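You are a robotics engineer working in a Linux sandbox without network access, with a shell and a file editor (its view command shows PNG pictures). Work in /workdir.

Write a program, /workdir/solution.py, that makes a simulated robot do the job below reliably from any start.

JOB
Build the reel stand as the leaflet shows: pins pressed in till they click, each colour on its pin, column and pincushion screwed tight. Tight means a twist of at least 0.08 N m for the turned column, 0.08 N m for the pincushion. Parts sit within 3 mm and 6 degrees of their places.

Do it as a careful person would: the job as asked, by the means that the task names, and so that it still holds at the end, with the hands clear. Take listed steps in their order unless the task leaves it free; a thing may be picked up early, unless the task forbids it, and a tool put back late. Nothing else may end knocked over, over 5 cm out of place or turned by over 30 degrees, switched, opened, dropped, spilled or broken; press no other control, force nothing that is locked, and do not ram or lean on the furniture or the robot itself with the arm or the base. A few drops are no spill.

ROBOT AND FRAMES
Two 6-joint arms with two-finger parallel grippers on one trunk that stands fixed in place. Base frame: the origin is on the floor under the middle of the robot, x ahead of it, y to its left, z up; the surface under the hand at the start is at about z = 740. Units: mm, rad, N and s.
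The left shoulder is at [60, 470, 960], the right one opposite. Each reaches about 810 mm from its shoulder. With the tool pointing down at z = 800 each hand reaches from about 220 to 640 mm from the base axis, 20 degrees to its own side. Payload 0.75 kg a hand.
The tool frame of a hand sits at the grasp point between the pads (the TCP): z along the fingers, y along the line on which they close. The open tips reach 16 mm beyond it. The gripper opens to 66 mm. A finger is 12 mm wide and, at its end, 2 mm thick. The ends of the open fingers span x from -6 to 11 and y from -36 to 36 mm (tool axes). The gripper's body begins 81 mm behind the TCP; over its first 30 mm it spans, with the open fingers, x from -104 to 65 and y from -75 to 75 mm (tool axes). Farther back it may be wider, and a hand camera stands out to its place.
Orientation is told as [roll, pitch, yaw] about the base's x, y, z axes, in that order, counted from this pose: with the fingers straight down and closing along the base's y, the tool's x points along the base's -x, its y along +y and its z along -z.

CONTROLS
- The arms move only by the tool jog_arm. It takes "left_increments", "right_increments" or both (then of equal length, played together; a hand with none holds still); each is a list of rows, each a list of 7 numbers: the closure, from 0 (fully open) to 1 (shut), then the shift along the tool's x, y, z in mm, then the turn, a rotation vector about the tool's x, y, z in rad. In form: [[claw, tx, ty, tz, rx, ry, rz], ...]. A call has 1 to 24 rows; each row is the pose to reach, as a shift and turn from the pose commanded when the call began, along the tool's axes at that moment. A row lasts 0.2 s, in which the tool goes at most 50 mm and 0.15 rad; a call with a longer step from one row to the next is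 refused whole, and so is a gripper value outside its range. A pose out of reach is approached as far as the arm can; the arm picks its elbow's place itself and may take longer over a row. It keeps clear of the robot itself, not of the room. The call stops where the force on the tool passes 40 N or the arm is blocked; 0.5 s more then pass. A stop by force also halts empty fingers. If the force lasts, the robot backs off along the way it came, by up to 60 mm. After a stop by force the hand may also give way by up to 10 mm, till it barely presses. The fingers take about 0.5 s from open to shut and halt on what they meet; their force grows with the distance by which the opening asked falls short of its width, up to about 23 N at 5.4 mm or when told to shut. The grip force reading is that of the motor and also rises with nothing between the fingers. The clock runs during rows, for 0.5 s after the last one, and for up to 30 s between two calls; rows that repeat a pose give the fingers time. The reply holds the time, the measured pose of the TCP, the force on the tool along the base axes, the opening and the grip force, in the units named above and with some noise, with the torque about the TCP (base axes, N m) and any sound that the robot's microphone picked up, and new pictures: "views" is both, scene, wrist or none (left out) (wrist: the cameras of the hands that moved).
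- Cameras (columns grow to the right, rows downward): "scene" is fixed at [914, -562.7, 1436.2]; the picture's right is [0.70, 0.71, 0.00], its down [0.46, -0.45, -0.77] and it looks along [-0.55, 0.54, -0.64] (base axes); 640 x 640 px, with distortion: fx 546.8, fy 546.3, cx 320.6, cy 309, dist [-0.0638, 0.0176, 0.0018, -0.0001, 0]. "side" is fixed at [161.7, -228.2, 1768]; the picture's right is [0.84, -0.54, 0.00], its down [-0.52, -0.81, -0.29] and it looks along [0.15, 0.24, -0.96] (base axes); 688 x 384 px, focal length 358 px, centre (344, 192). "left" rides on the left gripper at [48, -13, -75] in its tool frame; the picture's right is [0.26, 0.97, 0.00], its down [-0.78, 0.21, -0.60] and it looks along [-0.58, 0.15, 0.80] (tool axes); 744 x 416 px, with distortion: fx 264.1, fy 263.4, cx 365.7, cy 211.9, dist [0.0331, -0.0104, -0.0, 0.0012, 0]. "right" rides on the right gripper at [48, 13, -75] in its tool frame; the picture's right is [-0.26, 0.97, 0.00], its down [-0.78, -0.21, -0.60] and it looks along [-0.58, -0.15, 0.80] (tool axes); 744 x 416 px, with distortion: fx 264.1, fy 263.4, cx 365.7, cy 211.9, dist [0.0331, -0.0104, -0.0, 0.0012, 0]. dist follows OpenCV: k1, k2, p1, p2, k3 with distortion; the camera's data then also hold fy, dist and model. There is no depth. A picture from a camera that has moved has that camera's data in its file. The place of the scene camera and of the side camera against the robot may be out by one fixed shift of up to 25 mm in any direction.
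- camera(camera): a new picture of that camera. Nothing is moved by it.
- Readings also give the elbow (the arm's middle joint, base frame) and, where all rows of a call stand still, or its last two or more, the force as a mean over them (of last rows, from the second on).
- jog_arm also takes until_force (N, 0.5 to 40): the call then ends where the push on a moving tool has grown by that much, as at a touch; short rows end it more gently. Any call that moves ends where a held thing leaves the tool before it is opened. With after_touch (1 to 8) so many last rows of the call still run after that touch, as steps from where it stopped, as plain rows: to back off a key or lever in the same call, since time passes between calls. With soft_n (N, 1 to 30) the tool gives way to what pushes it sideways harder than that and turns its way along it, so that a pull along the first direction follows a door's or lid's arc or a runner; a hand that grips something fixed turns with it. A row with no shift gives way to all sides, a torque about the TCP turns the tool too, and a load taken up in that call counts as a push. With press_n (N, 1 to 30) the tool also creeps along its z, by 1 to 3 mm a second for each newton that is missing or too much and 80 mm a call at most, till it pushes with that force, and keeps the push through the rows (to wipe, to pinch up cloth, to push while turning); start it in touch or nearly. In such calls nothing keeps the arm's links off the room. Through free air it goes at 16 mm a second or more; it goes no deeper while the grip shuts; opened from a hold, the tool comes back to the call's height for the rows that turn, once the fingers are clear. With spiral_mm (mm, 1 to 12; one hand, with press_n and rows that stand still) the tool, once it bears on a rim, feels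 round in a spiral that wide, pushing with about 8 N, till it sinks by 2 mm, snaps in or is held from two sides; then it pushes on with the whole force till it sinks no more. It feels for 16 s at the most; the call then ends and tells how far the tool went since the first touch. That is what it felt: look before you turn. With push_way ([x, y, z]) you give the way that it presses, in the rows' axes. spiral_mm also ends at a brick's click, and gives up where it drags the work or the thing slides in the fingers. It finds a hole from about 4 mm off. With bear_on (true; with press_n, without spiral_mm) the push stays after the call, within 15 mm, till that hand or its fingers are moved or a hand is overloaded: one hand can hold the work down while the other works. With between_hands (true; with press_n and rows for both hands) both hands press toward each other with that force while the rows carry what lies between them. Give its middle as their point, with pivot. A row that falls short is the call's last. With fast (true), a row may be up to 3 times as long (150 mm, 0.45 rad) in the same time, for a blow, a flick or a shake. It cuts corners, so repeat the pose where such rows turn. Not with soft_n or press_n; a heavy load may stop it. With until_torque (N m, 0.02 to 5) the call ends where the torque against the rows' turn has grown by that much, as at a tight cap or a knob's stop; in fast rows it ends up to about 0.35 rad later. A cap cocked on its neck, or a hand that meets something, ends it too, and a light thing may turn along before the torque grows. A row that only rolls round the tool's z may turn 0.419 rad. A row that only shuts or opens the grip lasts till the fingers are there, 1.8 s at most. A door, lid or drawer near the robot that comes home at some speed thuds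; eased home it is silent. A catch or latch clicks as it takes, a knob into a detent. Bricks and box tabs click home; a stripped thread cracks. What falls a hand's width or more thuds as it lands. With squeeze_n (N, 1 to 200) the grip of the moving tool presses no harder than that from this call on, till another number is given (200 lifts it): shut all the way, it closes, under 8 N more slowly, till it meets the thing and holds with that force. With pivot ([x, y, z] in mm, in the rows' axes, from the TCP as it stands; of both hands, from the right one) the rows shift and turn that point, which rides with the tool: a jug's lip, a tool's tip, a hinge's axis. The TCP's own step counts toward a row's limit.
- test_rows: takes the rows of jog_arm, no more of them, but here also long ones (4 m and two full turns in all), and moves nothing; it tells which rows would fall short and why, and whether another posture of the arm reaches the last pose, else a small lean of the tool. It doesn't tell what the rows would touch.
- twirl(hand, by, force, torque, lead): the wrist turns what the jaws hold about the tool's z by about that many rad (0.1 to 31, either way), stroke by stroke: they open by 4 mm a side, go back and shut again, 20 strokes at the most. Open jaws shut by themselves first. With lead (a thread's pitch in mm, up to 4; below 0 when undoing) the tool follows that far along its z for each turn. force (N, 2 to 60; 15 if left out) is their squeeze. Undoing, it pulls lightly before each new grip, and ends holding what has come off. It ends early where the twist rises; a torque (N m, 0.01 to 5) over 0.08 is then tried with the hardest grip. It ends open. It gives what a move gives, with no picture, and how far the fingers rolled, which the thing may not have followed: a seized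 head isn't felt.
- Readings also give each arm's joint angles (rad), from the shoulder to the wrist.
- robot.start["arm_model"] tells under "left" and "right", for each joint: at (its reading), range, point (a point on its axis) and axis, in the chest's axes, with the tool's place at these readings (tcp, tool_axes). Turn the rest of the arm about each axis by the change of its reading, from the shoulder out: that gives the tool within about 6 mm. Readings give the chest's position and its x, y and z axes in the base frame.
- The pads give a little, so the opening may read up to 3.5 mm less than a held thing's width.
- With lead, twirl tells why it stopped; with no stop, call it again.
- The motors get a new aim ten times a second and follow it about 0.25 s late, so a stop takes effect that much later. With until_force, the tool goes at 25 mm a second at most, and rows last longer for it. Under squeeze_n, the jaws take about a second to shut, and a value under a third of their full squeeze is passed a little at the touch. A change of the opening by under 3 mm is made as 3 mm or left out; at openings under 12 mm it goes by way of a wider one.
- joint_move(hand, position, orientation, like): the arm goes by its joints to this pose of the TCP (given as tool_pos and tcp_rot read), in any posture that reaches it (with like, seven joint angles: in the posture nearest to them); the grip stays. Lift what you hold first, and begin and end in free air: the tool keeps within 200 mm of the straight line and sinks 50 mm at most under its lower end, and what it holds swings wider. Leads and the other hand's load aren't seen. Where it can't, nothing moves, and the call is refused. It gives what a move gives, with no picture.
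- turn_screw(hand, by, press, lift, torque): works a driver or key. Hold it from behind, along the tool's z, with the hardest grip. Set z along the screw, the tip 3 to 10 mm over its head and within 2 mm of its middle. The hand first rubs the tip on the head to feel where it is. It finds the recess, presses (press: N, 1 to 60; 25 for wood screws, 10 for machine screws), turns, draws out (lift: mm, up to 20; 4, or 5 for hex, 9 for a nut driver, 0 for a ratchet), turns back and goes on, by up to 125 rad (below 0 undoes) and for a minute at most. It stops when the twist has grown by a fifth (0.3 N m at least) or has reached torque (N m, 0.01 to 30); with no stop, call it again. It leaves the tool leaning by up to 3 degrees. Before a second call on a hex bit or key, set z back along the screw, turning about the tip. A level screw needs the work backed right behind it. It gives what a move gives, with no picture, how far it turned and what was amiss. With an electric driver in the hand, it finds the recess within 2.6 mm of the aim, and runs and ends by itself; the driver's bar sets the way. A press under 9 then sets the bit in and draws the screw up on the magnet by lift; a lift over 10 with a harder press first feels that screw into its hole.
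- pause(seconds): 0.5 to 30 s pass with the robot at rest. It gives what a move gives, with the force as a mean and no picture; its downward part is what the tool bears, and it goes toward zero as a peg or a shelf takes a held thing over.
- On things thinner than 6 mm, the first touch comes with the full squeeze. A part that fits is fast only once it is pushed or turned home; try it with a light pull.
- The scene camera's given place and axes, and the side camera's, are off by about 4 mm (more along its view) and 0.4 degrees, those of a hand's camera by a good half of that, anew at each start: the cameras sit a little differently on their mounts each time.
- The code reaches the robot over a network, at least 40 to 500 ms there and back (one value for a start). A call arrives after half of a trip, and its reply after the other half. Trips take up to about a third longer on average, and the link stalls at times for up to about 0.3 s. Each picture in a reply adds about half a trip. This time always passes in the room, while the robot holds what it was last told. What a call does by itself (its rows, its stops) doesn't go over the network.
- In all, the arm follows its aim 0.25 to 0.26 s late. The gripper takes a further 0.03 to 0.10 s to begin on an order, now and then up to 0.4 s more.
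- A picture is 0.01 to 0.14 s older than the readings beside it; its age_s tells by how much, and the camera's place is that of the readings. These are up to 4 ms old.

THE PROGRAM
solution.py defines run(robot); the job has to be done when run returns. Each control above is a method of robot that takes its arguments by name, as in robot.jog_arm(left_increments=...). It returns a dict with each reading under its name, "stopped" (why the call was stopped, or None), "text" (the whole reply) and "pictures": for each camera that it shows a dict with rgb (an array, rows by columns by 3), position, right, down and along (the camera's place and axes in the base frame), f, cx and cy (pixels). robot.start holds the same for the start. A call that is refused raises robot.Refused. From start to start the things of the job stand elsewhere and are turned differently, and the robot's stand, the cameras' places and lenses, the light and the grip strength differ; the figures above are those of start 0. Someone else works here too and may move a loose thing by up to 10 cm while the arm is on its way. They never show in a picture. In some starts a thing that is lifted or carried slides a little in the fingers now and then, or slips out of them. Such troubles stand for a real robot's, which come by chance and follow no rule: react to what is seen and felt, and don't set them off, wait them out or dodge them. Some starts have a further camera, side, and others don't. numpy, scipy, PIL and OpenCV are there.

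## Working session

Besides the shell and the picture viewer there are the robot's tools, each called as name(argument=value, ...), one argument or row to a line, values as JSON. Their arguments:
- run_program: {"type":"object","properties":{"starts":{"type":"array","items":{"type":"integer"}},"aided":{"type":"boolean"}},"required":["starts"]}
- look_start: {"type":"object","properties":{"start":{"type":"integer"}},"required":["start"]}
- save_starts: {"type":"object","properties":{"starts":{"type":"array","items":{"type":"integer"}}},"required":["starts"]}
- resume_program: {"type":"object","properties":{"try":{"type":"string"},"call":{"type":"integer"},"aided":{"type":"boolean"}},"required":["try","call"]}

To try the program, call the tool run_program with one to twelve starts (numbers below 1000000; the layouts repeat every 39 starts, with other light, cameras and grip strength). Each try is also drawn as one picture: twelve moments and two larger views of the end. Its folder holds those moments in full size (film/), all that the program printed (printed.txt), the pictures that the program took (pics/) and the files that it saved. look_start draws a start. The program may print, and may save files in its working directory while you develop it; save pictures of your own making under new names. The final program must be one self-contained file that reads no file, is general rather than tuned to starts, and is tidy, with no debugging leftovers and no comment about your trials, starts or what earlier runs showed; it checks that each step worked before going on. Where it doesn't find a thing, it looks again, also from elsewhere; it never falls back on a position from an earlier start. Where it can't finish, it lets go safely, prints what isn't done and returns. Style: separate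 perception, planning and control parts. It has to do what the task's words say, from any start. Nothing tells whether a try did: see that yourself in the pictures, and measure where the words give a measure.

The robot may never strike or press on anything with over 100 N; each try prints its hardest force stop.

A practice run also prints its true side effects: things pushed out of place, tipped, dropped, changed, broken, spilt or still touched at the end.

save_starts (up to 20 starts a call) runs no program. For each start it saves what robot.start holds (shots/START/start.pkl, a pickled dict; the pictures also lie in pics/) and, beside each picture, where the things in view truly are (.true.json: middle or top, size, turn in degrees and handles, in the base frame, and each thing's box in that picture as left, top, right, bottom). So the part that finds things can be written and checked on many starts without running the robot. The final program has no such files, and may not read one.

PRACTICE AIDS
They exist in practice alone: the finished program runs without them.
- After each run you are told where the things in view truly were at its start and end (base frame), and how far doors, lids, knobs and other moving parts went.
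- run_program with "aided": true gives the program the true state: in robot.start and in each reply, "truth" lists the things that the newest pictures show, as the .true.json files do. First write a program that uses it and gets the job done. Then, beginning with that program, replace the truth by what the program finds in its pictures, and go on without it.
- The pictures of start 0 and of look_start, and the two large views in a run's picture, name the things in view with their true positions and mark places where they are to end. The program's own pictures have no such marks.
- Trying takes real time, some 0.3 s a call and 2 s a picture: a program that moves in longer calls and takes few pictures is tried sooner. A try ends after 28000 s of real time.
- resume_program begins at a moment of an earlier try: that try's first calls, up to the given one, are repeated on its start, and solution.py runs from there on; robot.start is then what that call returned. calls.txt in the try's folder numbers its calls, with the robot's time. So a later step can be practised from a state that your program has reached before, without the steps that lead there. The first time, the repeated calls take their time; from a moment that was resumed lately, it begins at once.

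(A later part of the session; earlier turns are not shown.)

```bash
cd /workdir; cat src/c_perception.py
```

```text
# =================================================================================== PERCEPTION

OPPONENTS = np.array([[.25, .35, .2], [1., -1., 0], [.5, .5, -1.]], np.float32).T
PROFILE_STEP, PROFILE_HALF = .5, 10     # profiles across an edge: pixels a sample, samples a side
COLOUR_CAP = .33                        # colours farther apart than this are simply different


def hue(rgb):
    """Colour features that change little with the light."""
    logs = np.log(np.maximum(rgb, 0) + 10)
    return np.stack([logs[..., 0] - logs[..., 1], logs[..., 2] - logs[..., 1], .22 * logs[..., 1]], -1)


def colour_gap(a, b):
    return np.minimum(norm(a - b), COLOUR_CAP)


class Picture:
    """An undistorted picture with its camera's pose T; blind marks pixels that show nothing of use."""

    def __init__(self, shot):
        self.f, self.centre = shot['f'], np.array([shot['cx'], shot['cy']])
        self.size = np.array(shot['rgb'].shape[1::-1])
        ideal = np.array([[self.f, 0, shot['cx']], [0, self.f, shot['cy']], [0, 0, 1]])
        lens = ideal.copy()
        lens[1, 1] = shot.get('fy', self.f)
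        u, v = cv2.initUndistortRectifyMap(lens, np.array(shot.get('dist', np.zeros(5)), float), None, ideal,
                                           tuple(self.size), cv2.CV_32FC1)
        self.rgb = cv2.remap(shot['rgb'].astype(np.float32), u, v, cv2.INTER_CUBIC, borderMode=cv2.BORDER_REPLICATE)
        self.blind = (u < 2) | (v < 2) | (u > self.size[0] - 3) | (v > self.size[1] - 3)
        axes = Rotation.from_matrix(np.c_[shot['right'], shot['down'], shot['along']]).as_matrix()
        self.T = pose(axes, shot['position'])

    @property
    def eye(self):
        return self.T[:3, 3]

    def pixels(self, local):
        return local[..., :2] / np.maximum(local[..., 2:], 2) * self.f + self.centre

    def project(self, points):
        return self.pixels(carry(inv(self.T), points))

    def rays(self, uv):
        return unit(np.concatenate([(uv - self.centre) / self.f, np.ones(uv.shape[:-1] + (1,))], -1)) @ self.T[:3, :3].T

    def shows(self, uv, border=3):
        inside = ((uv > border) & (uv < self.size - 1 - border)).all(-1)
        at = np.where(inside[..., None], uv, 0).round().astype(int)
        return inside & ~self.blind[at[..., 1], at[..., 0]]

    def sample(self, uv, image=None):
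        uv = uv.astype(np.float32)
        return cv2.remap(self.rgb if image is None else image, uv[..., 0], uv[..., 1], cv2.INTER_LINEAR,
                         borderMode=cv2.BORDER_REPLICATE)

    def grid(self, step, low=(0, 0), high=None):
        high = self.size if high is None else high
        return np.dstack(np.meshgrid(np.arange(low[0], high[0], step), np.arange(low[1], high[1], step)))

    def render(self, bodies, uv):
        """Depth, index of the body and colour that the models give at these pixels."""
        shape, rays = uv.shape[:-1], self.rays(uv.reshape(-1, 2))
        depth, who = np.full(len(rays), np.inf), np.full(len(rays), -1)
        colour = np.tile(np.array(COLOURS['room'], float), (len(rays), 1))
        for i, body in enumerate(bodies):
            R = body.T[:3, :3]
            eye = (self.eye - body.T[:3, 3]) @ R
            for solid in body.solids:
                to_centre = R @ (solid.centre - eye)
                beyond = to_centre @ to_centre - solid.radius ** 2
                k = np.flatnonzero(rays @ to_centre > (np.sqrt(beyond) if beyond > 0 else -np.inf))
                if len(k):
                    far, normal, paint = solid.cast(eye, rays[k] @ R)
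                    nearer = far < depth[k]
                    k, normal, paint = k[nearer], normal[nearer] @ R.T, paint[nearer]
                    bounce = rays[k, 2:] - 2 * (rays[k] * normal).sum(1)[:, None] * normal[:, 2:]
                    mirrored = np.where(bounce > 0, COLOURS['ceiling'], .85 * colour[k])
                    colour[k] = np.where(paint < 0, mirrored, paint * (.62 + .38 * np.maximum(normal[:, 2:], -.3)))
                    depth[k], who[k] = far[nearer], i
        return depth.reshape(shape), who.reshape(shape), colour.reshape(shape + (3,))

    def open_to(self, points, bodies):
        """Which of the points the picture shows with none of the bodies well in front of them."""
        uv = self.project(points)
        return self.shows(uv) & (self.render(bodies, uv)[0] > norm(points - self.eye) - 25)

    def balance(self, bodies):
        """Scales the colours so that the mat and the table come out as in the models."""
        uv = self.grid(9)
        depth, who, colour = self.render(bodies, uv)
        place = self.eye + self.rays(uv) * np.minimum(depth, 1e4)[..., None]
        floor = (who == 0) & self.shows(uv) & (place[..., 0] < 140) & (np.abs(place[..., 1]) < 440)
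        mat = floor & (place[..., 2] > -1)
        use = mat if mat.sum() > 60 else floor
        if use.sum() > 20:
            self.rgb *= np.median(colour[use] / np.maximum(self.sample(uv)[use], 1), axis=0).astype(np.float32)

    def hide_fingers(self, mount, opening):
        mask = np.zeros(self.blind.shape, np.uint8)
        for corners, side in itertools.product((FINGER_TIP, FINGER_KNUCKLE, FINGER_ROOT), (1, -1)):
            uv = self.pixels(carry(inv(mount), np.add(corners, (0, opening / 2, 0)) * (1, side, 1)))
            cv2.fillConvexPoly(mask, cv2.convexHull(uv.round().astype(np.int32)), 1)
        self.blind |= cv2.dilate(mask, cv2.getStructuringElement(cv2.MORPH_ELLIPSE, (9, 9))) > 0

    def smooth(self, sigma):
        return cv2.GaussianBlur(self.rgb, (0, 0), sigma) @ OPPONENTS


class Edges:
    """Points on the edges that the wanted bodies should show, each with the colour profile across it."""

    def __init__(self, picture, bodies, wanted=None, pitch=5):
        found = [(np.zeros((0, 3)), np.zeros((0, 3)), np.zeros(0, int))]
        for i, body in enumerate(bodies):
            local = inv(picture.T) @ body.T
            for solid in body.solids if wanted is None or body in wanted else []:
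                centre = carry(local, solid.centre)
                if (np.abs(centre[:2]) - 1.8 * solid.radius < .55 * centre[2] * picture.size / picture.f).all():
                    points, tangents = solid.edges(inv(local)[:3, 3], pitch / picture.f)
                    found.append((carry(local, points), tangents @ local[:3, :3].T, np.full(len(points), i)))
        points, tangents, who = (np.concatenate(column) for column in zip(*found))
        uv = picture.pixels(points)
        across = unit(tangents[:, :2] * points[:, 2:] - points[:, :2] * tangents[:, 2:])[:, ::-1] * [1, -1]
        k = np.flatnonzero((points[:, 2] > 15) & picture.shows(uv, 6))
        depth, _, colour = picture.render(bodies, uv[k, None] + across[k, None] * np.array([[-.2], [.2]]))
        far = norm(points[k])
        k = k[(np.abs(depth.min(1) - far) < .012 * far + 1) & (norm((colour[:, 0] - colour[:, 1]) @ OPPONENTS) > 10)]
        self.points, self.who, self.uv, self.across = points[k], who[k], uv[k], across[k]
        at = (np.arange(2 * PROFILE_HALF) - PROFILE_HALF + .5) * PROFILE_STEP
        between = (at[1:] + at[:-1]) / 2
        blur = np.exp(-.5 * ((between[:, None] - between) / 1.3) ** 2) * PROFILE_STEP / (1.3 * np.sqrt(2 * np.pi))
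        colour = picture.render(bodies, self.uv[:, None] + self.across[:, None] * at[:, None])[2]
        self.profile = blur @ np.diff(colour @ OPPONENTS, axis=1)
        self.window = np.exp(-.5 * (between / 2.2) ** 2)

    def search(self, picture, image, reach):
        """Finds the places across each edge, within reach pixels, that look like its profile."""
        n = int(reach / PROFILE_STEP)
        at = (np.arange(2 * (PROFILE_HALF + n)) - PROFILE_HALF - n + .5) * PROFILE_STEP
        line, along = self.uv[:, None] + self.across[:, None] * at[:, None], self.across[:, None, ::-1] * [-1, 1]
        seen = np.diff(sum(picture.sample(line + k * along, image) for k in (-1.3, 0, 1.3)) / 3, axis=1)
        slide = np.lib.stride_tricks.sliding_window_view
        weighted = (self.profile * self.window[:, None]).astype(np.float32)
        cross = np.einsum('ndci,nic->nd', slide(seen, len(self.window), axis=1), weighted)
        expected = (weighted * self.profile).sum((1, 2))[:, None]
        present = slide((seen ** 2).sum(2), len(self.window), axis=1) @ self.window
        score = cross / np.sqrt(expected * (present + .02 * expected + 3) + 1e-9)
        score *= np.minimum(1, (6 * expected / np.maximum(present, 1e-6)) ** .25)
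        a, b, c = score[:, :-2], score[:, 1:-1], score[:, 2:]
        peak = (b > a) & (b >= c) & (b > .45)
        fine = np.where(peak, .5 * (a - c) / np.minimum(a - 2 * b + c, -1e-6), 0)
        self.peak_at, self.peak = (np.arange(1 - n, n) + fine) * PROFILE_STEP, np.where(peak, (b - .45) / .55, 0)
        self.trust = np.clip(np.sqrt(expected[:, 0]) / 7, .15, 1)

    def match(self, offsets, width):
        """For each edge the best place near its offset, and how good it is."""
        merit = self.peak * np.exp(-.5 * ((self.peak_at - offsets[:, None]) / width) ** 2)
        return self.peak_at[np.arange(len(merit)), merit.argmax(1)], merit.max(1)

    def jacobian(self, picture, origin):
        """How far each edge moves across itself for a twist about origin."""
        depth = self.points[:, 2:]
        rate = np.c_[self.across, -(self.across * self.points[:, :2]).sum(1) / depth[:, 0]] * picture.f / depth
        rate = rate @ picture.T[:3, :3].T
        return np.c_[rate, np.cross(carry(picture.T, self.points) - origin, rate)]


Fit = namedtuple('Fit', 'quality camera_cov covs counts qualities')


def fit(picture, bodies, camera_cov=None, free=None, held=None, wanted=None, reaches=(8, 4, 2.5)):
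    """Moves the camera and the free bodies (a dict of covariances) till the models' edges lie on the
    picture's. The held body rides with the camera."""
    free, image = free or {}, picture.smooth(.7)
    covs = [np.eye(6) * 1e-12 if camera_cov is None else camera_cov] + list(free.values())
    blocks = [slice(6 * i, 6 * i + 6) for i in range(len(covs))]
    prior, moved = np.zeros((6 * len(covs),) * 2), np.zeros(6 * len(covs))
    for block, cov in zip(blocks, covs):
        prior[block, block] = np.linalg.inv(cov)
    for reach in reaches:
        edges = Edges(picture, bodies, wanted)
        if not len(edges.uv):
            return Fit(0., covs[0], free, dict.fromkeys(bodies, 0), dict.fromkeys(bodies, 0.))
        edges.search(picture, image, reach)
        of = {body: edges.who == i for i, body in enumerate(bodies)}
        J = np.hstack([-edges.jacobian(picture, picture.eye) * (1 if held is None else ~of[held][:, None])] +
                      [edges.jacobian(picture, body.T[:3, 3]) * of[body][:, None] for body in free])
        step = np.zeros(len(moved))
        for width in np.geomspace(reach, max(.9, reach / 5), 8):
            offsets, merit = edges.match(J @ step, width)
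            weight = merit * edges.trust / max(1, width / 1.5) ** 2
            information = J.T @ (J * weight[:, None]) + prior
            step = np.linalg.solve(information, J.T @ (weight * offsets) - prior @ moved)
        moved += step
        for block, body in zip(blocks[1:], free):
            body.T = nudge(body.T, step[block])
        before, picture.T = picture.T, nudge(picture.T, step[:6])
        if held is not None:
            held.T = picture.T @ inv(before) @ held.T
    good, cov = (edges.match(J @ step, 1.2)[1] > .3) * edges.trust, np.linalg.inv(information)
    counts = {body: edges.trust[k].sum() for body, k in of.items()}
    return Fit(good.sum() / edges.trust.sum(), cov[:6, :6], {body: cov[b, b] for b, body in zip(blocks[1:], free)},
               counts, {body: good[k].sum() / max(counts[body], 1e-9) for body, k in of.items()})


def likely_camera_poses(picture, bodies, span, count=3):
    """Turns the camera about itself by up to span radians; gives the poses where the edges agree best."""
    edges = Edges(picture, bodies, pitch=9)
    jump = edges.profile.sum(1)
    k = norm(jump) > 15
    if k.sum() < 10:
        return [picture.T]
    points, across, jump, image = edges.points[k], edges.across[k], unit(jump[k]), picture.smooth(2.8)
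    angles, turns, scores = np.arange(-span, span + 1e-6, 4 / picture.f), [], []
    for roll in np.linspace(-.6 * span, .6 * span, 9):
        R = Rotation.from_rotvec([(a, b, roll) for a in angles for b in angles]).as_matrix()
        uv = picture.pixels(points @ R.transpose(0, 2, 1))
        seen = picture.sample(uv + 3 * across, image) - picture.sample(uv - 3 * across, image)
        agree = np.maximum((seen * jump).sum(2), 0) ** 2 / ((seen ** 2).sum(2) + 60)
        scores.append((agree * picture.shows(uv)).mean(1))
        turns.append(R)
    turns, scores, poses = np.concatenate(turns), np.concatenate(scores), []
    for _ in range(count):
        best = turns[scores.argmax()]
        poses.append(picture.T @ pose(best.T))
        scores[norm(turns[:, 2] - best[2]) < 12 / picture.f] = 0
    return poses


def orient(picture, bodies, camera_cov, span):
    """Finds a roughly known camera's pose from the bodies in its picture."""
    results = []
    for T in likely_camera_poses(picture, bodies, span):
        picture.T = T
        results.append((fit(picture, bodies, camera_cov, reaches=(14, 8, 4)).quality, picture.T))
    quality, picture.T = max(results, key=lambda result: result[0])
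    return quality


def blueness(picture, points):
    """How blue the picture is at these points, and where it is bright enough to tell."""
    uv = picture.project(points)
    rgb = picture.sample(uv, cv2.GaussianBlur(picture.rgb, (0, 0), 1))
    usable = picture.shows(uv) & (rgb.max(-1) > .45 * np.percentile(picture.rgb.max(2), 80))
    return np.log((rgb[..., 2] + 10) / (rgb[..., 0] + 10)), usable


def plane(xs, ys, z):
    return np.stack(np.broadcast_arrays(xs[:, None], ys, z), -1).astype(float)


def best_placing(votes, points, pattern, size):
    """The pose on the plane of points at which pattern(x, y) agrees best with the votes."""
    cell, results = points[1, 0, 0] - points[0, 0, 0], []
    window = plane(*(np.arange(-(half // cell), half // cell + 1) * cell for half in size), 0)
    for yaw in np.arange(-.26, .261, .02):
        x, y, _ = np.moveaxis(carry(spin(-yaw), window), -1, 0)
        score = cv2.filter2D(np.float32(votes), -1, pattern(x, y), borderType=cv2.BORDER_CONSTANT)
        results.append((score.max(), shift(*points.reshape(-1, 3)[score.argmax()]) @ spin(yaw)))
    return max(results, key=lambda result: result[0])[1]


def find_mat(picture):
    """The board frame in the robot's base frame, roughly, from the outline of the blue mat."""
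    def mat(x, y):
        outside = np.maximum(np.maximum(MAT_X[0] - x, x - MAT_X[1]), np.abs(y) - MAT_Y[1])
        return np.where((outside < 0) & (np.maximum(np.abs(x), np.abs(y)) > 70), 1., -1. * (outside < 35))

    points = plane(np.arange(0, 1000, 5), np.arange(-900, 900, 5), TABLE_TOP + MAT_THICKNESS)
< truncated lines 271-279 >
... 14) * np.where(np.abs(y) < EASEL_HALF_WIDTH, 1., -1. * (x > 0))

    points, votes = plane(np.arange(MAT_X[1] + 6, 400, 3), np.arange(-500, 500, 3), -MAT_THICKNESS), 0
    for picture in pictures:
        blue, usable = blueness(picture, points)
        votes = votes + np.clip((blue + .1) / .12, -1, 1) * usable
    return shift(z=MAT_THICKNESS) @ best_placing(votes, points, foot, (75, EASEL_HALF_WIDTH + 30))


def find_board(picture, bodies):
    """The board frame in the robot's base frame and how well the bodies fit. Puts the fixed camera's
    picture into the board frame."""
    given = picture.T
    picture.T = inv(find_mat(picture)) @ given
    orient(picture, bodies, spread(15, .02), .03)
    picture.balance(bodies)
    quality = fit(picture, bodies, spread(5, .01)).quality
    T = given @ inv(picture.T)
    return shift(*T[:2, 3], TABLE_TOP + MAT_THICKNESS) @ spin(np.arctan2(T[1, 0], T[0, 0])), quality


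def measure_mount(picture, mount, opening):
    """The hand camera's pose in the frame of the fingers, from the fingers' outlines."""
    grey, share = cv2.GaussianBlur(picture.rgb.mean(2), (0, 0), .7), np.linspace(0, 1, 16)[:, None]
    lines = np.array([(a + share * (b - a) + (0, opening / 2, 0)) * (1, side, 1)
                      for side in (1, -1) for a, b in FINGER_LINES])
    cores = np.repeat([(4, side * (opening / 2 + 2), -10) for side in (1, -1)], 3, axis=0)
    prior, twist = np.linalg.inv(spread(2.2, .002)), np.zeros(6)

    def project(twist, points):
        return picture.pixels(carry(inv(nudge(mount, twist)), points))

    for reach in (22, 14, 8, 5, 3, 2, 2):
        uv = project(twist, lines)
        outward = unit(uv[:, -1] - uv[:, 0])[:, ::-1] * [1, -1]
        outward *= np.sign(((uv.mean(1) - project(twist, cores)) * outward).sum(1))[:, None]
        outward, uv, at = np.repeat(outward, len(share), 0), uv.reshape(-1, 2), np.arange(-reach - 2, reach + 2.1, .5)
        seen = picture.sample(uv[:, None] + outward[:, None] * at[:, None], grey)
        rise = seen[:, 4:-2] - seen[:, 2:-4]
        score = rise * (seen[:, :-6] < .55 * seen[:, 6:]) * (seen[:, :-6] < .45 * np.percentile(grey, 85))
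        i, j = np.arange(len(uv)), np.clip(score.argmax(1), 1, rise.shape[1] - 2)
        a, b, c = rise[i, j - 1], rise[i, j], rise[i, j + 1]
        offset = at[3:-3][j] + .5 * np.clip(.5 * (a - c) / np.minimum(a - 2 * b + c, -1e-6), -1, 1)
        weight = (score[i, j] > 4) * picture.shows(uv, 5) / (1 + (3 * offset / reach) ** 2) ** 2
        weight *= np.repeat([1, 1, .3] * 2, len(share))
        J = np.array([((project(twist + 1e-4 * e, lines).reshape(-1, 2) - uv) * outward).sum(1) * 1e4
                      for e in np.eye(6)]).T
        twist = twist + np.linalg.solve(J.T @ (J * weight[:, None]) + prior, J.T @ (weight * offset) - prior @ twist)
    return nudge(mount, twist), weight.sum() / (4.6 * len(share))


class Calibration:
    """Where an arm's fingers truly are for its joint readings, learnt from its camera's pictures.

    A Kalman filter holds the joints' offsets (6), the shoulder's shift (3), a lasting twist of the
    tool (6) and a twist that holds only near the latest posture (6).
    """
    LASTING = np.r_[[.02] * 3, [.06] * 3, 15, 15, 3, [1] * 3, [.002] * 3]
    LOCAL = np.r_[[.7] * 3, [.004] * 3]

    def __init__(self, shoulder, side):
        self.nominal_shoulder, self.mount, self.last = shoulder, camera_mount(side), None
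        self.x, self.cov = np.zeros(21), np.diag(np.r_[self.LASTING, self.LOCAL] ** 2)

    @property
    def shoulder(self):
        return shift(*self.x[6:9]) @ self.nominal_shoulder

    @property
    def tool_twist(self):
        return nudge(pose(), self.x[9:15] + self.x[15:])

    def tool(self, q):
        return self.shoulder @ forward(q + self.x[:6])[0] @ self.tool_twist

    def joints(self, T):
        return inverse(inv(self.shoulder) @ T @ inv(self.tool_twist)) - self.x[:6]

    def jacobian(self, q, point):
        """The twist about point for each joint's turn."""
        _, axes, points = forward(q + self.x[:6])
        axes = axes @ self.shoulder[:3, :3].T
        return np.c_[np.cross(axes, point - carry(self.shoulder, points)), axes].T

    def _camera(self, q):
        tool = self.tool(q)
        camera, R = tool @ self.mount, tool[:3, :3]
        by_tool = np.block([[R, skew(tool[:3, 3] - camera[:3, 3]) @ R], [np.zeros((3, 3)), R]])
        return camera, np.hstack([self.jacobian(q, camera[:3, 3]), np.eye(6, 3), by_tool, by_tool])

    def predict(self, q):
        """The camera's pose and its covariance."""
        kept = np.ones(21)
        kept[15:] = 0 if self.last is None else .9 * np.exp(-norm(q - self.last) / .6)
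        self.x, self.last = self.x * kept, q
        self.cov = self.cov * np.outer(kept, kept) + np.diag(np.r_[self.LASTING ** 2 * 1e-5,
                                                                   self.LOCAL ** 2 * (1 - kept[15:] ** 2)])
        camera, H = self._camera(q)
        return camera, H @ self.cov @ H.T

    def correct(self, q, camera, camera_cov):
        """Takes in the camera's pose as fitted under the predicted covariance."""
        start = self.x
        for _ in range(3):
            expected, H = self._camera(q)
            S = H @ self.cov @ H.T
            gain = np.linalg.solve(S, H @ self.cov).T
            self.x = start + gain @ (twist_between(expected, camera) + H @ (self.x - start))
        self.cov = self.cov - .95 * gain @ (S - camera_cov) @ gain.T


def likeness(picture, others, part, slack=0.):
    """How much better the picture is explained with the part than without: in pixels, and as a share
    of the most that could be expected. The part may first slide by up to slack mm to where that is
    most. None where it is mostly out of sight."""
    uv, scale = picture.project(carry(part.T, part.skin)), norm(part.middle - picture.eye) / picture.f
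    if picture.shows(uv).mean() < .35:
        return None
    step = max(1., np.ptp(uv, axis=0).max() / 40)
    n, rim = int(slack / scale / step), 5
    uv = picture.grid(step, uv.min(0) - (n + rim) * step, uv.max(0) + (n + rim + 1) * step)
    (_, who, with_part), (_, behind, without) = picture.render(others + [part], uv), picture.render(others, uv)
    shown, seen, without = picture.shows(uv), hue(picture.sample(uv)), hue(without)
    covered, middle = np.uint8(who == len(others)), np.pad(np.ones(np.subtract(who.shape, 2 * n), bool), n)
    inside = np.nonzero(covered & middle)
    around = np.nonzero((cv2.dilate(covered, np.ones((9, 9))) > cv2.dilate(covered, np.ones((5, 5)))) & middle)
    if shown[inside].sum() < 12:
        return None
    offsets = np.unique(np.linspace(-n, n, 13).round().astype(int))
    slides, with_part = np.array(list(itertools.product(offsets, offsets))), hue(with_part[inside])
    k = inside[0] + slides[:, 1:], inside[1] + slides[:, :1]
    unexplained = np.where(behind < 0, COLOUR_CAP / 2, colour_gap(seen, without))
    gains = ((unexplained[k] - colour_gap(seen[k], with_part)) * shown[k]).sum(1)
    best = gains.argmax()
    ray = picture.rays(picture.project(part.middle) + slides[best] * step)
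    if n and ray[2] < -.3:
        part.T = shift(*(picture.eye + ray * (part.middle - picture.eye)[2] / ray[2] - part.middle)) @ part.T
    most = (np.maximum(colour_gap(without[k][best], with_part), .08) * shown[k][best]).sum()
    k = around[0] + slides[best, 1], around[1] + slides[best, 0]
    spilt = (colour_gap(seen[k], np.median(with_part, axis=0)) < unexplained[k] - .05) & shown[k]
    alone = np.clip(1.6 - 2.2 * spilt.sum() / max(shown[k].sum(), 1), 0, 1)
    return alone * gains[best] * step ** 2 / COLOUR_CAP, alone * gains[best] / max(most, 1.)


def colour_spots(part, pictures, others, count):
    """The places on the table that have most of the part's main colour and are not explained otherwise."""
    points = plane(np.arange(-270, 260, 2), np.arange(-600, 600, 2), min(.6 * part.height, 2 * part.radius) - 3)
    lathe = part.solids[0]
    areas = norm(lathe.steps) * (lathe.profile[:-1, 0] + lathe.profile[1:, 0]) * (1.2 + lathe.normals[:, 1])
    paint = max(map(tuple, lathe.colours), key=lambda c: areas[(lathe.colours == c).all(1)].sum())
    paint, radius = (COLOURS['ceiling'], 6.5) if paint[0] < 0 else (np.multiply(paint, .9), max(part.radius, 5))
    reach = np.hypot(*np.mgrid[-45:46, -45:46]) * 2
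    disc, ring = (np.float32(k / k.sum()) for k in (reach < .85 * radius, np.abs(reach - 1.3 * radius - 16) < 5))
    total, weights = 0, .1
    for picture in pictures:
        seen, (depth, behind, known) = hue(picture.rgb[::2, ::2]), picture.render(others, picture.grid(2))
        unexplained = np.where(behind < 0, COLOUR_CAP / 2, colour_gap(seen, hue(known)))
        gain = np.maximum(unexplained - colour_gap(seen, hue(np.array(paint))), 0) / COLOUR_CAP
        uv, far = picture.project(points), norm(points - picture.eye)
        shown = np.float32(picture.shows(uv) & (picture.sample(uv).max(2) > 45) &
                           (picture.sample(uv / 2, np.float32(np.minimum(depth, 1e4))) > far - 15))
        gain = picture.sample(uv / 2, np.float32(gain)) * shown
        weight = cv2.filter2D(shown, -1, disc) ** 2 * picture.f / far
        total += weight * (cv2.filter2D(gain, -1, disc) - 2 * cv2.filter2D(gain, -1, ring))
        weights += weight
    score, spots = total / weights, []
    while len(spots) < count and score.max() > .04:
        spots.append(points.reshape(-1, 3)[score.argmax()] * (1, 1, 0))
        score[norm((points - spots[-1])[..., :2]) < radius + 15] = 0
    return spots


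def resting_poses(part, spot):
    """The ways in which the part could rest with its middle over spot, as (pose, covariance)."""
    floor, half = float(floor_at(spot)), UP * part.height / 2
    edges = [(spot[0] - MAT_X[0], (-1, 0, 0)), (MAT_X[1] - spot[0], (1, 0, 0)),
             (spot[1] - MAT_Y[0], (0, -1, 0)), (MAT_Y[1] - spot[1], (0, 1, 0))]
    inside, outward = min(edges)
    near_edge = abs(inside) < part.radius + 10
    stands = [(EYE, level, spread((5, 5, .3), (.004, .004, .3))) for level in
              ((0., -MAT_THICKNESS) if near_edge else (floor,))]
    if near_edge:
        lean = np.arctan(1.3 * MAT_THICKNESS / (2 * part.radius))
        stands.append((rot(np.cross(UP, outward) * lean), part.radius * np.sin(lean) - MAT_THICKNESS,
                       spread((5, 5, 1.5), (.1, .1, .3), pivot=half)))
    for R, level, cov in stands:
        for yaw in np.arange(12) * np.pi / 6 if part.keyed else (0,):
            yield pose(R, spot * (1, 1, 0) - R @ half * (1, 1, 0) + UP * level) @ spin(yaw), cov
    if part.height > 1.2 * part.radius:
        for yaw in np.arange(0, np.pi if part.two_way else 2 * np.pi, np.pi / 8):
            R = rot(UP * yaw) @ rot((0, np.pi / 2, 0))
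            cov = spread((5, 5, 2 if near_edge else .5), (.01, .15 if near_edge else .05, .25), rot(UP * yaw), R @ half)
            yield pose(R, spot * (1, 1, 0) - R @ half + UP * (floor + part.radius)), cov


def misfit(part):
    """How far the part is from resting on the mat or the table, in mm."""
    skin = carry(part.T, part.skin)
    sunk, afloat = (floor_at(skin, -2) - skin[:, 2]).max(), (skin[:, 2] - floor_at(skin, 2)).min()
    overhanging = part.T[2, 2] > .998 and part.T[2, 3] > floor_at(part.middle, 2) + 3
    return max(sunk, afloat, 6. * overhanging)


def settle(part, picture, others, spot):
    """The resting pose near spot that explains the picture best, as (share, pose, covariance)."""
    near = [body for body in others if not isinstance(body, Part) or norm(body.middle - spot) < 160]
    ranked, results = [], []
    for part.T, cov in resting_poses(part, spot):
        seen = likeness(picture, near, part, 14)
        if seen:
            ranked.append((seen[0] + 1e6 * (part.T[2, 2] > .7 and not part.keyed), part.T, cov))
    for _, part.T, cov in sorted(ranked, key=lambda entry: -entry[0])[:6]:
        result = fit(picture, near + [part], free={part: cov}, wanted=[part], reaches=(5, 3))
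        seen = likeness(picture, near, part)
        if seen:
            quality = result.qualities[part]
            merit = seen[0] * (.3 + quality) * (1 if misfit(part) < 3 else .7)
            results.append((merit, (seen[1] + quality) / 2, part.T, cov))
    return max(results, key=lambda result: result[0])[1:] if results else (0., None, None)


def search(part, pictures, others, count=4):
    """Looks for a loose part anywhere in the pictures; gives (share, pose, covariance) of the best place."""
    best = (0., None, None)
    for spot in colour_spots(part, pictures, others, count):
        around = spot + np.array([(a, b, c) for a in (-1, 1) for b in (-1, 1) for c in (0, 1)]) * part.radius
        clearest = max(pictures, key=lambda p: p.open_to(around, others).mean() ** 3 * p.f / norm(spot - p.eye))
        best = max(best, settle(part, clearest, others, spot), key=lambda result: result[0])
        if best[0] > .65:
            break
    return best


class Scene:
    """All that is known of the things on the table."""
    BASE_PLAY = spread((.7, .7, .05), (.0005, .0005, .006))

    def __init__(self):
        self.board, self.base, self.easel = make_board(), make_base(), make_easel()
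        self.pins = [make_pin(f'pin {k + 1}') for k in range(len(HOLDERS))]
        self.reels = {colour: make_reel(colour) for colour in (*LARGE_REELS, *SMALL_REELS)}
        self.column, self.tier, self.thimble, self.cushion = make_column(), make_tier(), make_thimble(), make_cushion()
        self.parts = [*self.pins, self.tier, self.cushion, self.column, *self.reels.values(), self.thimble]

    def known(self, *but):
        bodies = [self.board, self.base, self.easel, *self.parts]
        return [body for body in bodies if body.T is not None and body not in but]

    def see(self, arm, free=None):
        """Takes in the hand's newest picture: corrects the arm's calibration, the base and the free
        parts (a dict of covariances). Gives the picture and the fit."""
        picture, calibration, free = Picture(arm.reply['pictures'][arm.name]), arm.calibration, free or {}
        picture.hide_fingers(calibration.mount, arm.opening)
        picture.T, cov = calibration.predict(arm.q)
        if arm.load:
            picture.hide_fingers(calibration.mount, arm.opening + 3)
            arm.load.T = arm.tool @ arm.in_hand
        landmarks, doubt = [self.board, self.base], np.sqrt(np.trace(cov[3:, 3:]))
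        if doubt > .035:
            orient(picture, landmarks, cov, min(2 * doubt, .2))
        picture.balance(self.known())
        result = fit(picture, self.known(), cov, {self.base: self.BASE_PLAY, **free}, arm.load, landmarks + list(free))
        if result.quality > .3:
            calibration.correct(arm.q, picture.T, result.camera_cov)
        for part in free:
            part.cov = result.covs[part]
        if arm.load:
            arm.in_hand = inv(arm.tool) @ arm.load.T
        return picture, result
```

```bash
cd /workdir; sed -n 265,282p src/c_perception.py; cat src/d_planning.py src/e_control.py
```

```text
    """The board frame in the robot's base frame, roughly, from the outline of the blue mat."""
    def mat(x, y):
        outside = np.maximum(np.maximum(MAT_X[0] - x, x - MAT_X[1]), np.abs(y) - MAT_Y[1])
        return np.where((outside < 0) & (np.maximum(np.abs(x), np.abs(y)) > 70), 1., -1. * (outside < 35))

    points = plane(np.arange(0, 1000, 5), np.arange(-900, 900, 5), TABLE_TOP + MAT_THICKNESS)
    blue, usable = blueness(picture, points)
    votes = np.clip((blue - np.percentile(blue[usable], (10, 95)).mean()) / .15, -1, 1) * usable
    return best_placing(votes, points, mat, (280, 460))


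def find_easel(pictures):
    """The easel's pose, from where the leaflet's white margin meets the table."""
    def foot(x, y):
        return np.sign(x) * (np.abs(x) < 14) * np.where(np.abs(y) < EASEL_HALF_WIDTH, 1., -1. * (x > 0))

    points, votes = plane(np.arange(MAT_X[1] + 6, 400, 3), np.arange(-500, 500, 3), -MAT_THICKNESS), 0
    for picture in pictures:
# ===================================================================================== PLANNING

PITCHES, AZIMUTHS = np.radians(np.arange(-90, 91, 5)), np.arange(24) * np.pi / 12
FINGER_GAP = 7.         # between each open finger and the part
BACK_OFF = 45.          # the hand comes in along its fingers from this far
HEADROOM = 16.          # a carried part stops this far over what it goes on or in
HOP_COST = 2.           # against the cost of awkward postures and tight places

# A place for a part: its pose there, how far it must rise to be free, and whether it is screwed on.
Place = namedtuple('Place', 'T entry screwed', defaults=(0., False))
# One arm takes a part that it sees at seen_at with its tool at pick, and sets it down with its tool at put.
Hop = namedtuple('Hop', 'cost arm seen_at pick put place')


def strain(q):
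    """How awkward the postures are; infinite for those that the arm cannot or should not take."""
    waist, shoulder, elbow, forearm, pitch, roll = np.moveaxis(q, -1, 0)
    outward = norm(UPPER_ARM) * np.sin(shoulder + ELBOW_STRAIGHT) + FOREARM * np.sin(shoulder + elbow)
    slack = np.stack([(elbow - .5) / .45, (2.45 - elbow) / .3, (1.18 - shoulder) / .1, (pitch - .4) / .3,
                      (2.1 - pitch) / .2, (1.7 - abs(forearm)) / .6, (2.85 - abs(roll)) / .5,
                      (outward * np.cos(waist) - 70) / 40], -1)
    cost = (np.maximum(1 - slack, 0) ** 2).sum(-1) + .03 * roll ** 2 + .15 * forearm ** 2
    return np.where((slack > 0).all(-1), cost, np.inf)


def tool_poses(point):
    """Tool poses, by pitch and azimuth, that have this point of the tool at the origin. A pitch above
    zero leans the fingers along the azimuth and takes the camera down."""
    return np.array([[spin(azimuth) @ pose(rot((0, -pitch, 0)) @ DOWN) @ shift(*-point) for azimuth in AZIMUTHS]
                     for pitch in PITCHES])


PINCHES = tool_poses(PAD)


def grips(part):
    """Tool poses that hold the part, in the part's frame."""
    return shift(z=part.grip_height) @ PINCHES


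def opening_for(part):
    return min(part.grip_width + 2 * FINGER_GAP, FULL_OPENING)


def aligned(T, axis):
    """T swung about its origin till its z lies along the axis."""
    return pose(swing(T[:3, 2], axis) @ T[:3, :3], T[:3, 3])


def nearest_equal(part, T, reference):
    """Of the poses that look the same as T for this part, the one nearest to the reference."""
    if part.two_way and T[:3, 2] @ reference[:3, 2] < 0:
        T = part.flipped(T)
    return T if part.keyed else pose(aligned(reference, T[:3, 2])[:3, :3], T[:3, 3])


def off_the_floor(tools, opening):
    """The tool poses, raised where the fingertips would touch the mat or the table."""
    tips = np.vstack([np.add(FINGER_TIP[:4], (0, opening / 2, 0)) * (1, side, 1) for side in (1, -1)])
    tips = tips @ np.swapaxes(tools[..., :3, :3], -1, -2) + tools[..., None, :3, 3]
    tools = tools.copy()
    tools[..., 2, 3] += np.maximum((floor_at(tips) + 1.5 - tips[..., 2]).max(-1), 0)
    return tools


def envelope(part, T):
    """A prism round the part at the pose T."""
    a = np.arange(8) * np.pi / 4
    return Hull(carry(T, [(1.06 * part.radius * np.cos(b), 1.06 * part.radius * np.sin(b), z)
                          for b in a for z in (0, part.height)]))


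def clearance(tools, opening, points, load=None):
    """For each tool pose, how far the hand and its load stay from the points and the floor."""
    room = np.empty(len(tools))
    outline = [np.add(hull.corners, (0, opening / 2, 0)) * (1, side, 1) for hull in FINGER for side in (1, -1)]
    outline = np.vstack(outline + ([load.corners] if load else []))
    for i, T in enumerate(tools):
        local = carry(inv(T), points)
        near = local[norm(local) < 190]
        folded = np.c_[near[:, 0], np.abs(near[:, 1]) - opening / 2, near[:, 2]]
        slim, bulky = carry(T, outline), carry(T, PALM_OUTLINE)
        room[i] = np.concatenate(
            [hull.distance(folded) for hull in FINGER] + [hull.distance(local[local[:, 2] < -30]) - 4 for hull in PALM] +
            [slim[:, 2] - floor_at(slim) + 4, bulky[:, 2] - floor_at(bulky, 20) - 4] +
            ([load.distance(near)] if load else [])).min()
    return room


def surface(bodies):
    """Points on all of the bodies that stand out above the mat."""
    return np.vstack([carry(body.T, body.skin) for body in bodies])


class Station:
    """What it costs each arm to hold a part at a place, by pitch and azimuth of the grip."""

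    def __init__(self, part, place, arms, points):
        self.part, self.place, self.points, self.checked = part, place, points, False
        self.tools = off_the_floor(place.T @ grips(part), opening_for(part))
        stages = (self.tools, self.tools @ shift(z=-BACK_OFF), shift(z=place.entry + HEADROOM) @ self.tools)
        camera_side, across, along = np.moveaxis(self.tools[..., 2, :3], -1, 0)
        self.joints = np.array([[arm.calibration.joints(T) for T in stages] for arm in arms])
        self.cost = (strain(self.joints).max(1) + 1.2 * np.arccos(np.clip(-along, -1, 1)) ** 2 + 20 * across ** 2 +
                     3 * np.maximum(camera_side + .1, 0) ** 2)
        self.cost[:, (np.abs(across) > .4) | (along > -.35)] = np.inf

    def check(self):
        """Adds the cost of coming close to things, which takes longer to find."""
        opening, usable, self.checked = opening_for(self.part), np.isfinite(self.cost).any(0), True
        points = np.vstack([self.points[norm(self.points - self.place.T[:3, 3]) < 270],
                            carry(self.place.T, self.part.skin)])
        room = np.where(usable, np.inf, -1.)
        for back in (0, 30):
            usable = room > 2
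            room[usable] = np.minimum(room[usable], clearance(self.tools[usable] @ shift(z=-back), opening, points))
        self.cost = self.cost + np.where(room > 2, np.maximum(1 - (room - 2) / 4.5, 0) ** 2, np.inf)
        if self.place.screwed:
            self.cost = self.cost + 6 / (1 + np.minimum(self.strokes(), 9))

    def strokes(self):
        """How many steps of azimuth each grip can go on clockwise."""
        q = self.joints[:, 0]
        link = np.isfinite(self.cost + np.roll(self.cost, 1, 2)) & (np.abs(q - np.roll(q, 1, 2)).max(-1) < .7)
        return np.cumprod([np.roll(link, k, 2) for k in range(18)], axis=0).sum(0)

    @property
    def holds(self):
        """The least cost for each way of holding the part that makes a difference to it."""
        return self.cost if self.part.keyed else self.cost.min(2, keepdims=True)


def levelled(part, T):
    """T turned about the part's axis so that its y is level, if that makes no difference to the part."""
    across = np.cross(UP, T[:3, 2])
    if part.keyed or norm(across) < .05:
        return T
    return pose(np.c_[np.cross(unit(across), T[:3, 2]), unit(across), T[:3, 2]], T[:3, 3])


def plan_hop(part, entry, goal, relays, arms, points):
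    """The first hop of the cheapest route for the part to its goal: directly or by way of relays."""
    ends_up = [part.T, part.flipped(part.T)] if part.two_way else [part.T]
    starts = [Place(levelled(part, T), entry) for T in ends_up]
    stations = [Station(part, place, arms, points) for place in [goal] + starts + relays]
    while True:
        holds = np.array([station.holds.ravel() for station in stations])
        hops = np.array([(holds + row).min(1) for row in holds]) + HOP_COST
        to_goal, onward = shortest_path(hops, indices=0, return_predecessors=True)
        route = [1 + to_goal[1:1 + len(starts)].argmin()]
        if not np.isfinite(to_goal[route[0]]):
            raise Trouble(f'no grip brings the {part.name} to its place')
        while route[-1]:
            route.append(onward[route[-1]])
        unchecked = [stations[i] for i in route if not stations[i].checked]
        if not unchecked:
            break
        unchecked[0].check()
    start, end = stations[route[0]], stations[route[1]]
    a, p, z = np.unravel_index((start.holds + end.holds).argmin(), start.holds.shape)
    pick, put = (station.tools[p, z if part.keyed else station.cost[a, p].argmin()] for station in (start, end))
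    return Hop(to_goal[route[0]], arms[a], start.place.T, pick, put, end.place)


def free_spots(part, points):
    """Places on the mat where the part can be set down with room round it."""
    spots = [np.array([x, y, 0.]) for x in (-175, -140, -100, -20) for y in range(-300, 301, 50)]
    spots = [spot for spot in spots if norm((points - spot)[:, :2]).min() > part.radius + 28
             and spot[0] - part.radius > MAT_X[0] + 5]
    poses = [shift(*spot) @ spin(k * np.pi / 2) for spot in spots for k in range(4 if part.keyed else 1)]
    if abs(part.T[2, 2]) < .5:
        lying = pose(rot((0, np.pi / 2, 0)), (-part.height / 2, 0, part.radius))
        poses += [shift(*spot) @ spin(k * np.pi / 4) @ lying for spot in spots[::3] for k in range(8)]
    return [Place(T) for T in poses]


def plan_view(arm, target, distance, points, avoid=()):
    """The cheapest posture in which the hand's camera sees the target from that far, away from the
    camera places to avoid; as (cost, joints)."""
    mount = arm.calibration.mount
    tools = (shift(*target) @ tool_poses(carry(mount, unit(np.array([0, .12, 1.])) * distance))).reshape(-1, 4, 4)
    cameras, q = tools @ mount, arm.calibration.joints(tools)
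    cost = strain(q) + 3 * (np.arccos(-cameras[:, 2, 2]) - .55) ** 2 + np.where(cameras[:, 2, 2] > -.35, np.inf, 0)
    for eye in avoid:
        cost = cost + 2 * np.exp(-(norm(cameras[:, :3, 3] - eye) / (.5 * distance)) ** 2)
    for i in np.argsort(cost)[:40]:
        if np.isfinite(cost[i]) and clearance(tools[i:i + 1], FULL_OPENING, points)[0] > 25:
            return cost[i], q[i]
    return np.inf, None


def plan_path(arm, end, opening, points, load=None):
    """Postures from the arm's own to end that keep clear of things, with the shoulder raised on the
    way no more than it takes."""
    start, raised, best = arm.q, np.array([0, -1., 0, 0, 0, 0]), (-np.inf, None)
    for a, b in sorted(itertools.product((0, .05, .12, .22, .36, .55), repeat=2), key=lambda ab: sum(ab) + max(ab)):
        corners = [start, start + a * raised, end + b * raised, end]
        path = np.vstack([np.linspace(p, q, int(norm((q - p) * (1, 1, .7, .4, .4, .2)) / .035) + 2)
                          for p, q in zip(corners, corners[1:])])
        tools = np.array([arm.calibration.tool(q) for q in path])
        room, at = clearance(tools, opening, points, load), tools[:, :3, 3]
        needed = np.minimum(room[0] - 2 + .2 * norm(at - at[0]), room[-1] - 2 + .2 * norm(at - at[-1]))
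        spare = (room - np.minimum(needed, 16)).min()
        if spare > best[0]:
            best = spare, corners[1:]
        if spare > 0:
            break
    if best[0] < -8:
        raise Trouble('no free path')
    return best[1]
# ====================================================================================== CONTROL

STIFFNESS = 1000 * np.array([60, 250, 200, 45, 75, 7])      # of the joints, N mm to the radian
ROWS_A_CALL, TURN_A_ROW = 24, .11


def eased(count):
    """Shares of a way, row by row, that begin and end gently."""
    steps = np.minimum(np.minimum(np.arange(count), np.arange(count)[::-1]) / 2 + .4, 1)
    return np.cumsum(steps) / steps.sum()


class Arm:
    """Moves one arm so that its soft joints come to rest where they are wanted."""

    def __init__(self, robot, name, board):
        self.robot, self.name, self.side, start = robot, name, 1 if name == 'right' else -1, robot.start
        chest = pose(np.transpose(start['chest axes']), start['chest position'])
        self.shoulder = chest @ shift(*start['arm_model'][name]['point'][1])
        self.calibration = Calibration(inv(board) @ self.shoulder, self.side)
        self.command, self.claw, self.load, self.in_hand = None, 0., None, None
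        self.learnt = np.zeros((2, 6))
        self._read(start)

    def _read(self, reply):
        R = Rotation.from_euler('xyz', reply[self.name + '_tcp_rot']).as_matrix() @ DOWN
        self.reply, self.opening = reply, reply[self.name + '_opening']
        self.reading = inv(self.shoulder) @ pose(R, reply[self.name + '_tool_pos'])
        rough = np.delete(reply[self.name + '_joint angles'], 2) * (self.side, 1, 1, self.side, 1, self.side)
        fine = inverse(self.reading)
        self.q = np.where(np.abs(fine - rough) < .002, fine, rough)

    @property
    def tool(self):
        return self.calibration.tool(self.q)

    def lag(self, q, way):
        """How far each joint rests beyond its aim after moving up (1), down (-1) or not at all (0)."""
        reach = norm(forward(q)[0][:2, 3]) / 1000
        sag, friction = [0, .04 * reach, .008, 0, .003, 0], [.0045, .028 * reach, .004, .0015, .003, .005]
        return sag - way * friction + ((1 - way) * self.learnt[0] + (1 + way) * self.learnt[1]) / 2

    def set_posture(self, q):
        """Goes to q by the robot's own planning, which also tells what pose is commanded."""
        self.command = forward(q - self.lag(q, np.zeros(6)))[0]
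        T = self.shoulder @ self.command
        self._read(self.robot.joint_move(hand=self.name, position=T[:3, 3].tolist(),
                                         orientation=Rotation.from_matrix(T[:3, :3] @ DOWN).as_euler('xyz').tolist()))

    def send(self, aims, claws=None, look=False, **options):
        """Plays the joint aims, a row each. Gives what stopped them, if anything did."""
        claws = [self.claw] * len(aims) if claws is None else claws
        self.aim, self.claw = aims[-1], claws[-1]
        for first in range(0, len(aims), ROWS_A_CALL):
            poses = [forward(aim)[0] for aim in aims[first:first + ROWS_A_CALL]]
            steps = [inv(self.command) @ T for T in poses]
            rows = [np.r_[claw, T[:3, 3], rotvec(T[:3, :3])].tolist() for claw, T in zip(claws[first:], steps)]
            views = 'wrist' if look and first + ROWS_A_CALL >= len(aims) else 'none'
            self._read(self.robot.jog_arm(**{self.name + '_increments': rows}, views=views, **options))
            self.command = poses[-1]
            if self.reply['stopped']:
                self.command, self.aim = self.reading, self.q
                return self.reply['stopped']
        return None

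    def follow(self, path, look=False, free=True):
        """Moves through the postures of path. In free air it learns how the joints lag."""
        path = np.vstack([self.q, path])
        ways = np.sign(np.diff(path, axis=0)) * (np.abs(np.diff(path, axis=0)) > 1e-4)
        ways[:, np.ptp(path, axis=0) < 4e-4] = 0
        for way, before in zip(ways[1:], ways):
            way[way == 0] = before[way == 0]
        aims = [q - self.lag(q, way) for q, way in zip([*path, path[-1]], [ways[0], *ways, ways[-1]])]
        stop = self.send(aims, look=look)
        if stop:
            raise Trouble(f'the {self.name} arm was stopped: {stop}')
        if free:
            self.learnt += .6 * np.clip(self.q - path[-1], -.006, .006) * [ways[-1] < 0, ways[-1] > 0]

    def travel(self, corners, look=False):
        """Moves briskly through the given postures."""
        corners = [self.q, *corners]
        dense = np.vstack([np.linspace(p, q, 12) for p, q in zip(corners, corners[1:])])
        poses = [forward(q)[0] for q in dense]
        twists = np.array([twist_between(a, b) for a, b in zip(poses, poses[1:])])
        rows = np.r_[0, np.cumsum(np.maximum(norm(twists[:, :3]) / 28, norm(twists[:, 3:]) / TURN_A_ROW) + 1e-9)]
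        at = eased(int(rows[-1]) + 3) * rows[-1]
        self.follow(np.transpose([np.interp(at, rows, joint) for joint in dense.T]), look)

    def glide(self, tool, look=False, free=True, pace=10.):
        """Moves the tool in a straight line to this pose, by about pace mm a row."""
        start = self.tool
        twist = twist_between(start, tool)
        count = int(max(norm(twist[:3]) / pace, norm(twist[3:]) / .06)) + 2
        path = self.calibration.joints(np.array([nudge(start, share * twist) for share in eased(count)]))
        if not np.isfinite(path).all() or np.abs(np.diff(np.vstack([self.q, path]), axis=0)).max() > .6:
            raise Trouble(f'the {self.name} arm cannot reach there')
        self.follow(path, look, free)

    def hold(self, opening=None, look=False, push=np.zeros(3), **options):
        """Stays in its posture while the fingers go to this opening and the pads push with this force."""
        torques = self.calibration.jacobian(self.q, carry(self.tool, PAD))[:3].T @ push
        aim = self.q - self.lag(self.q, np.zeros(6)) + torques / STIFFNESS
        claw = self.claw if opening is None else 1 - opening / FULL_OPENING
        return self.send([aim] * 3, [self.claw, claw, claw], look, **options)
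```

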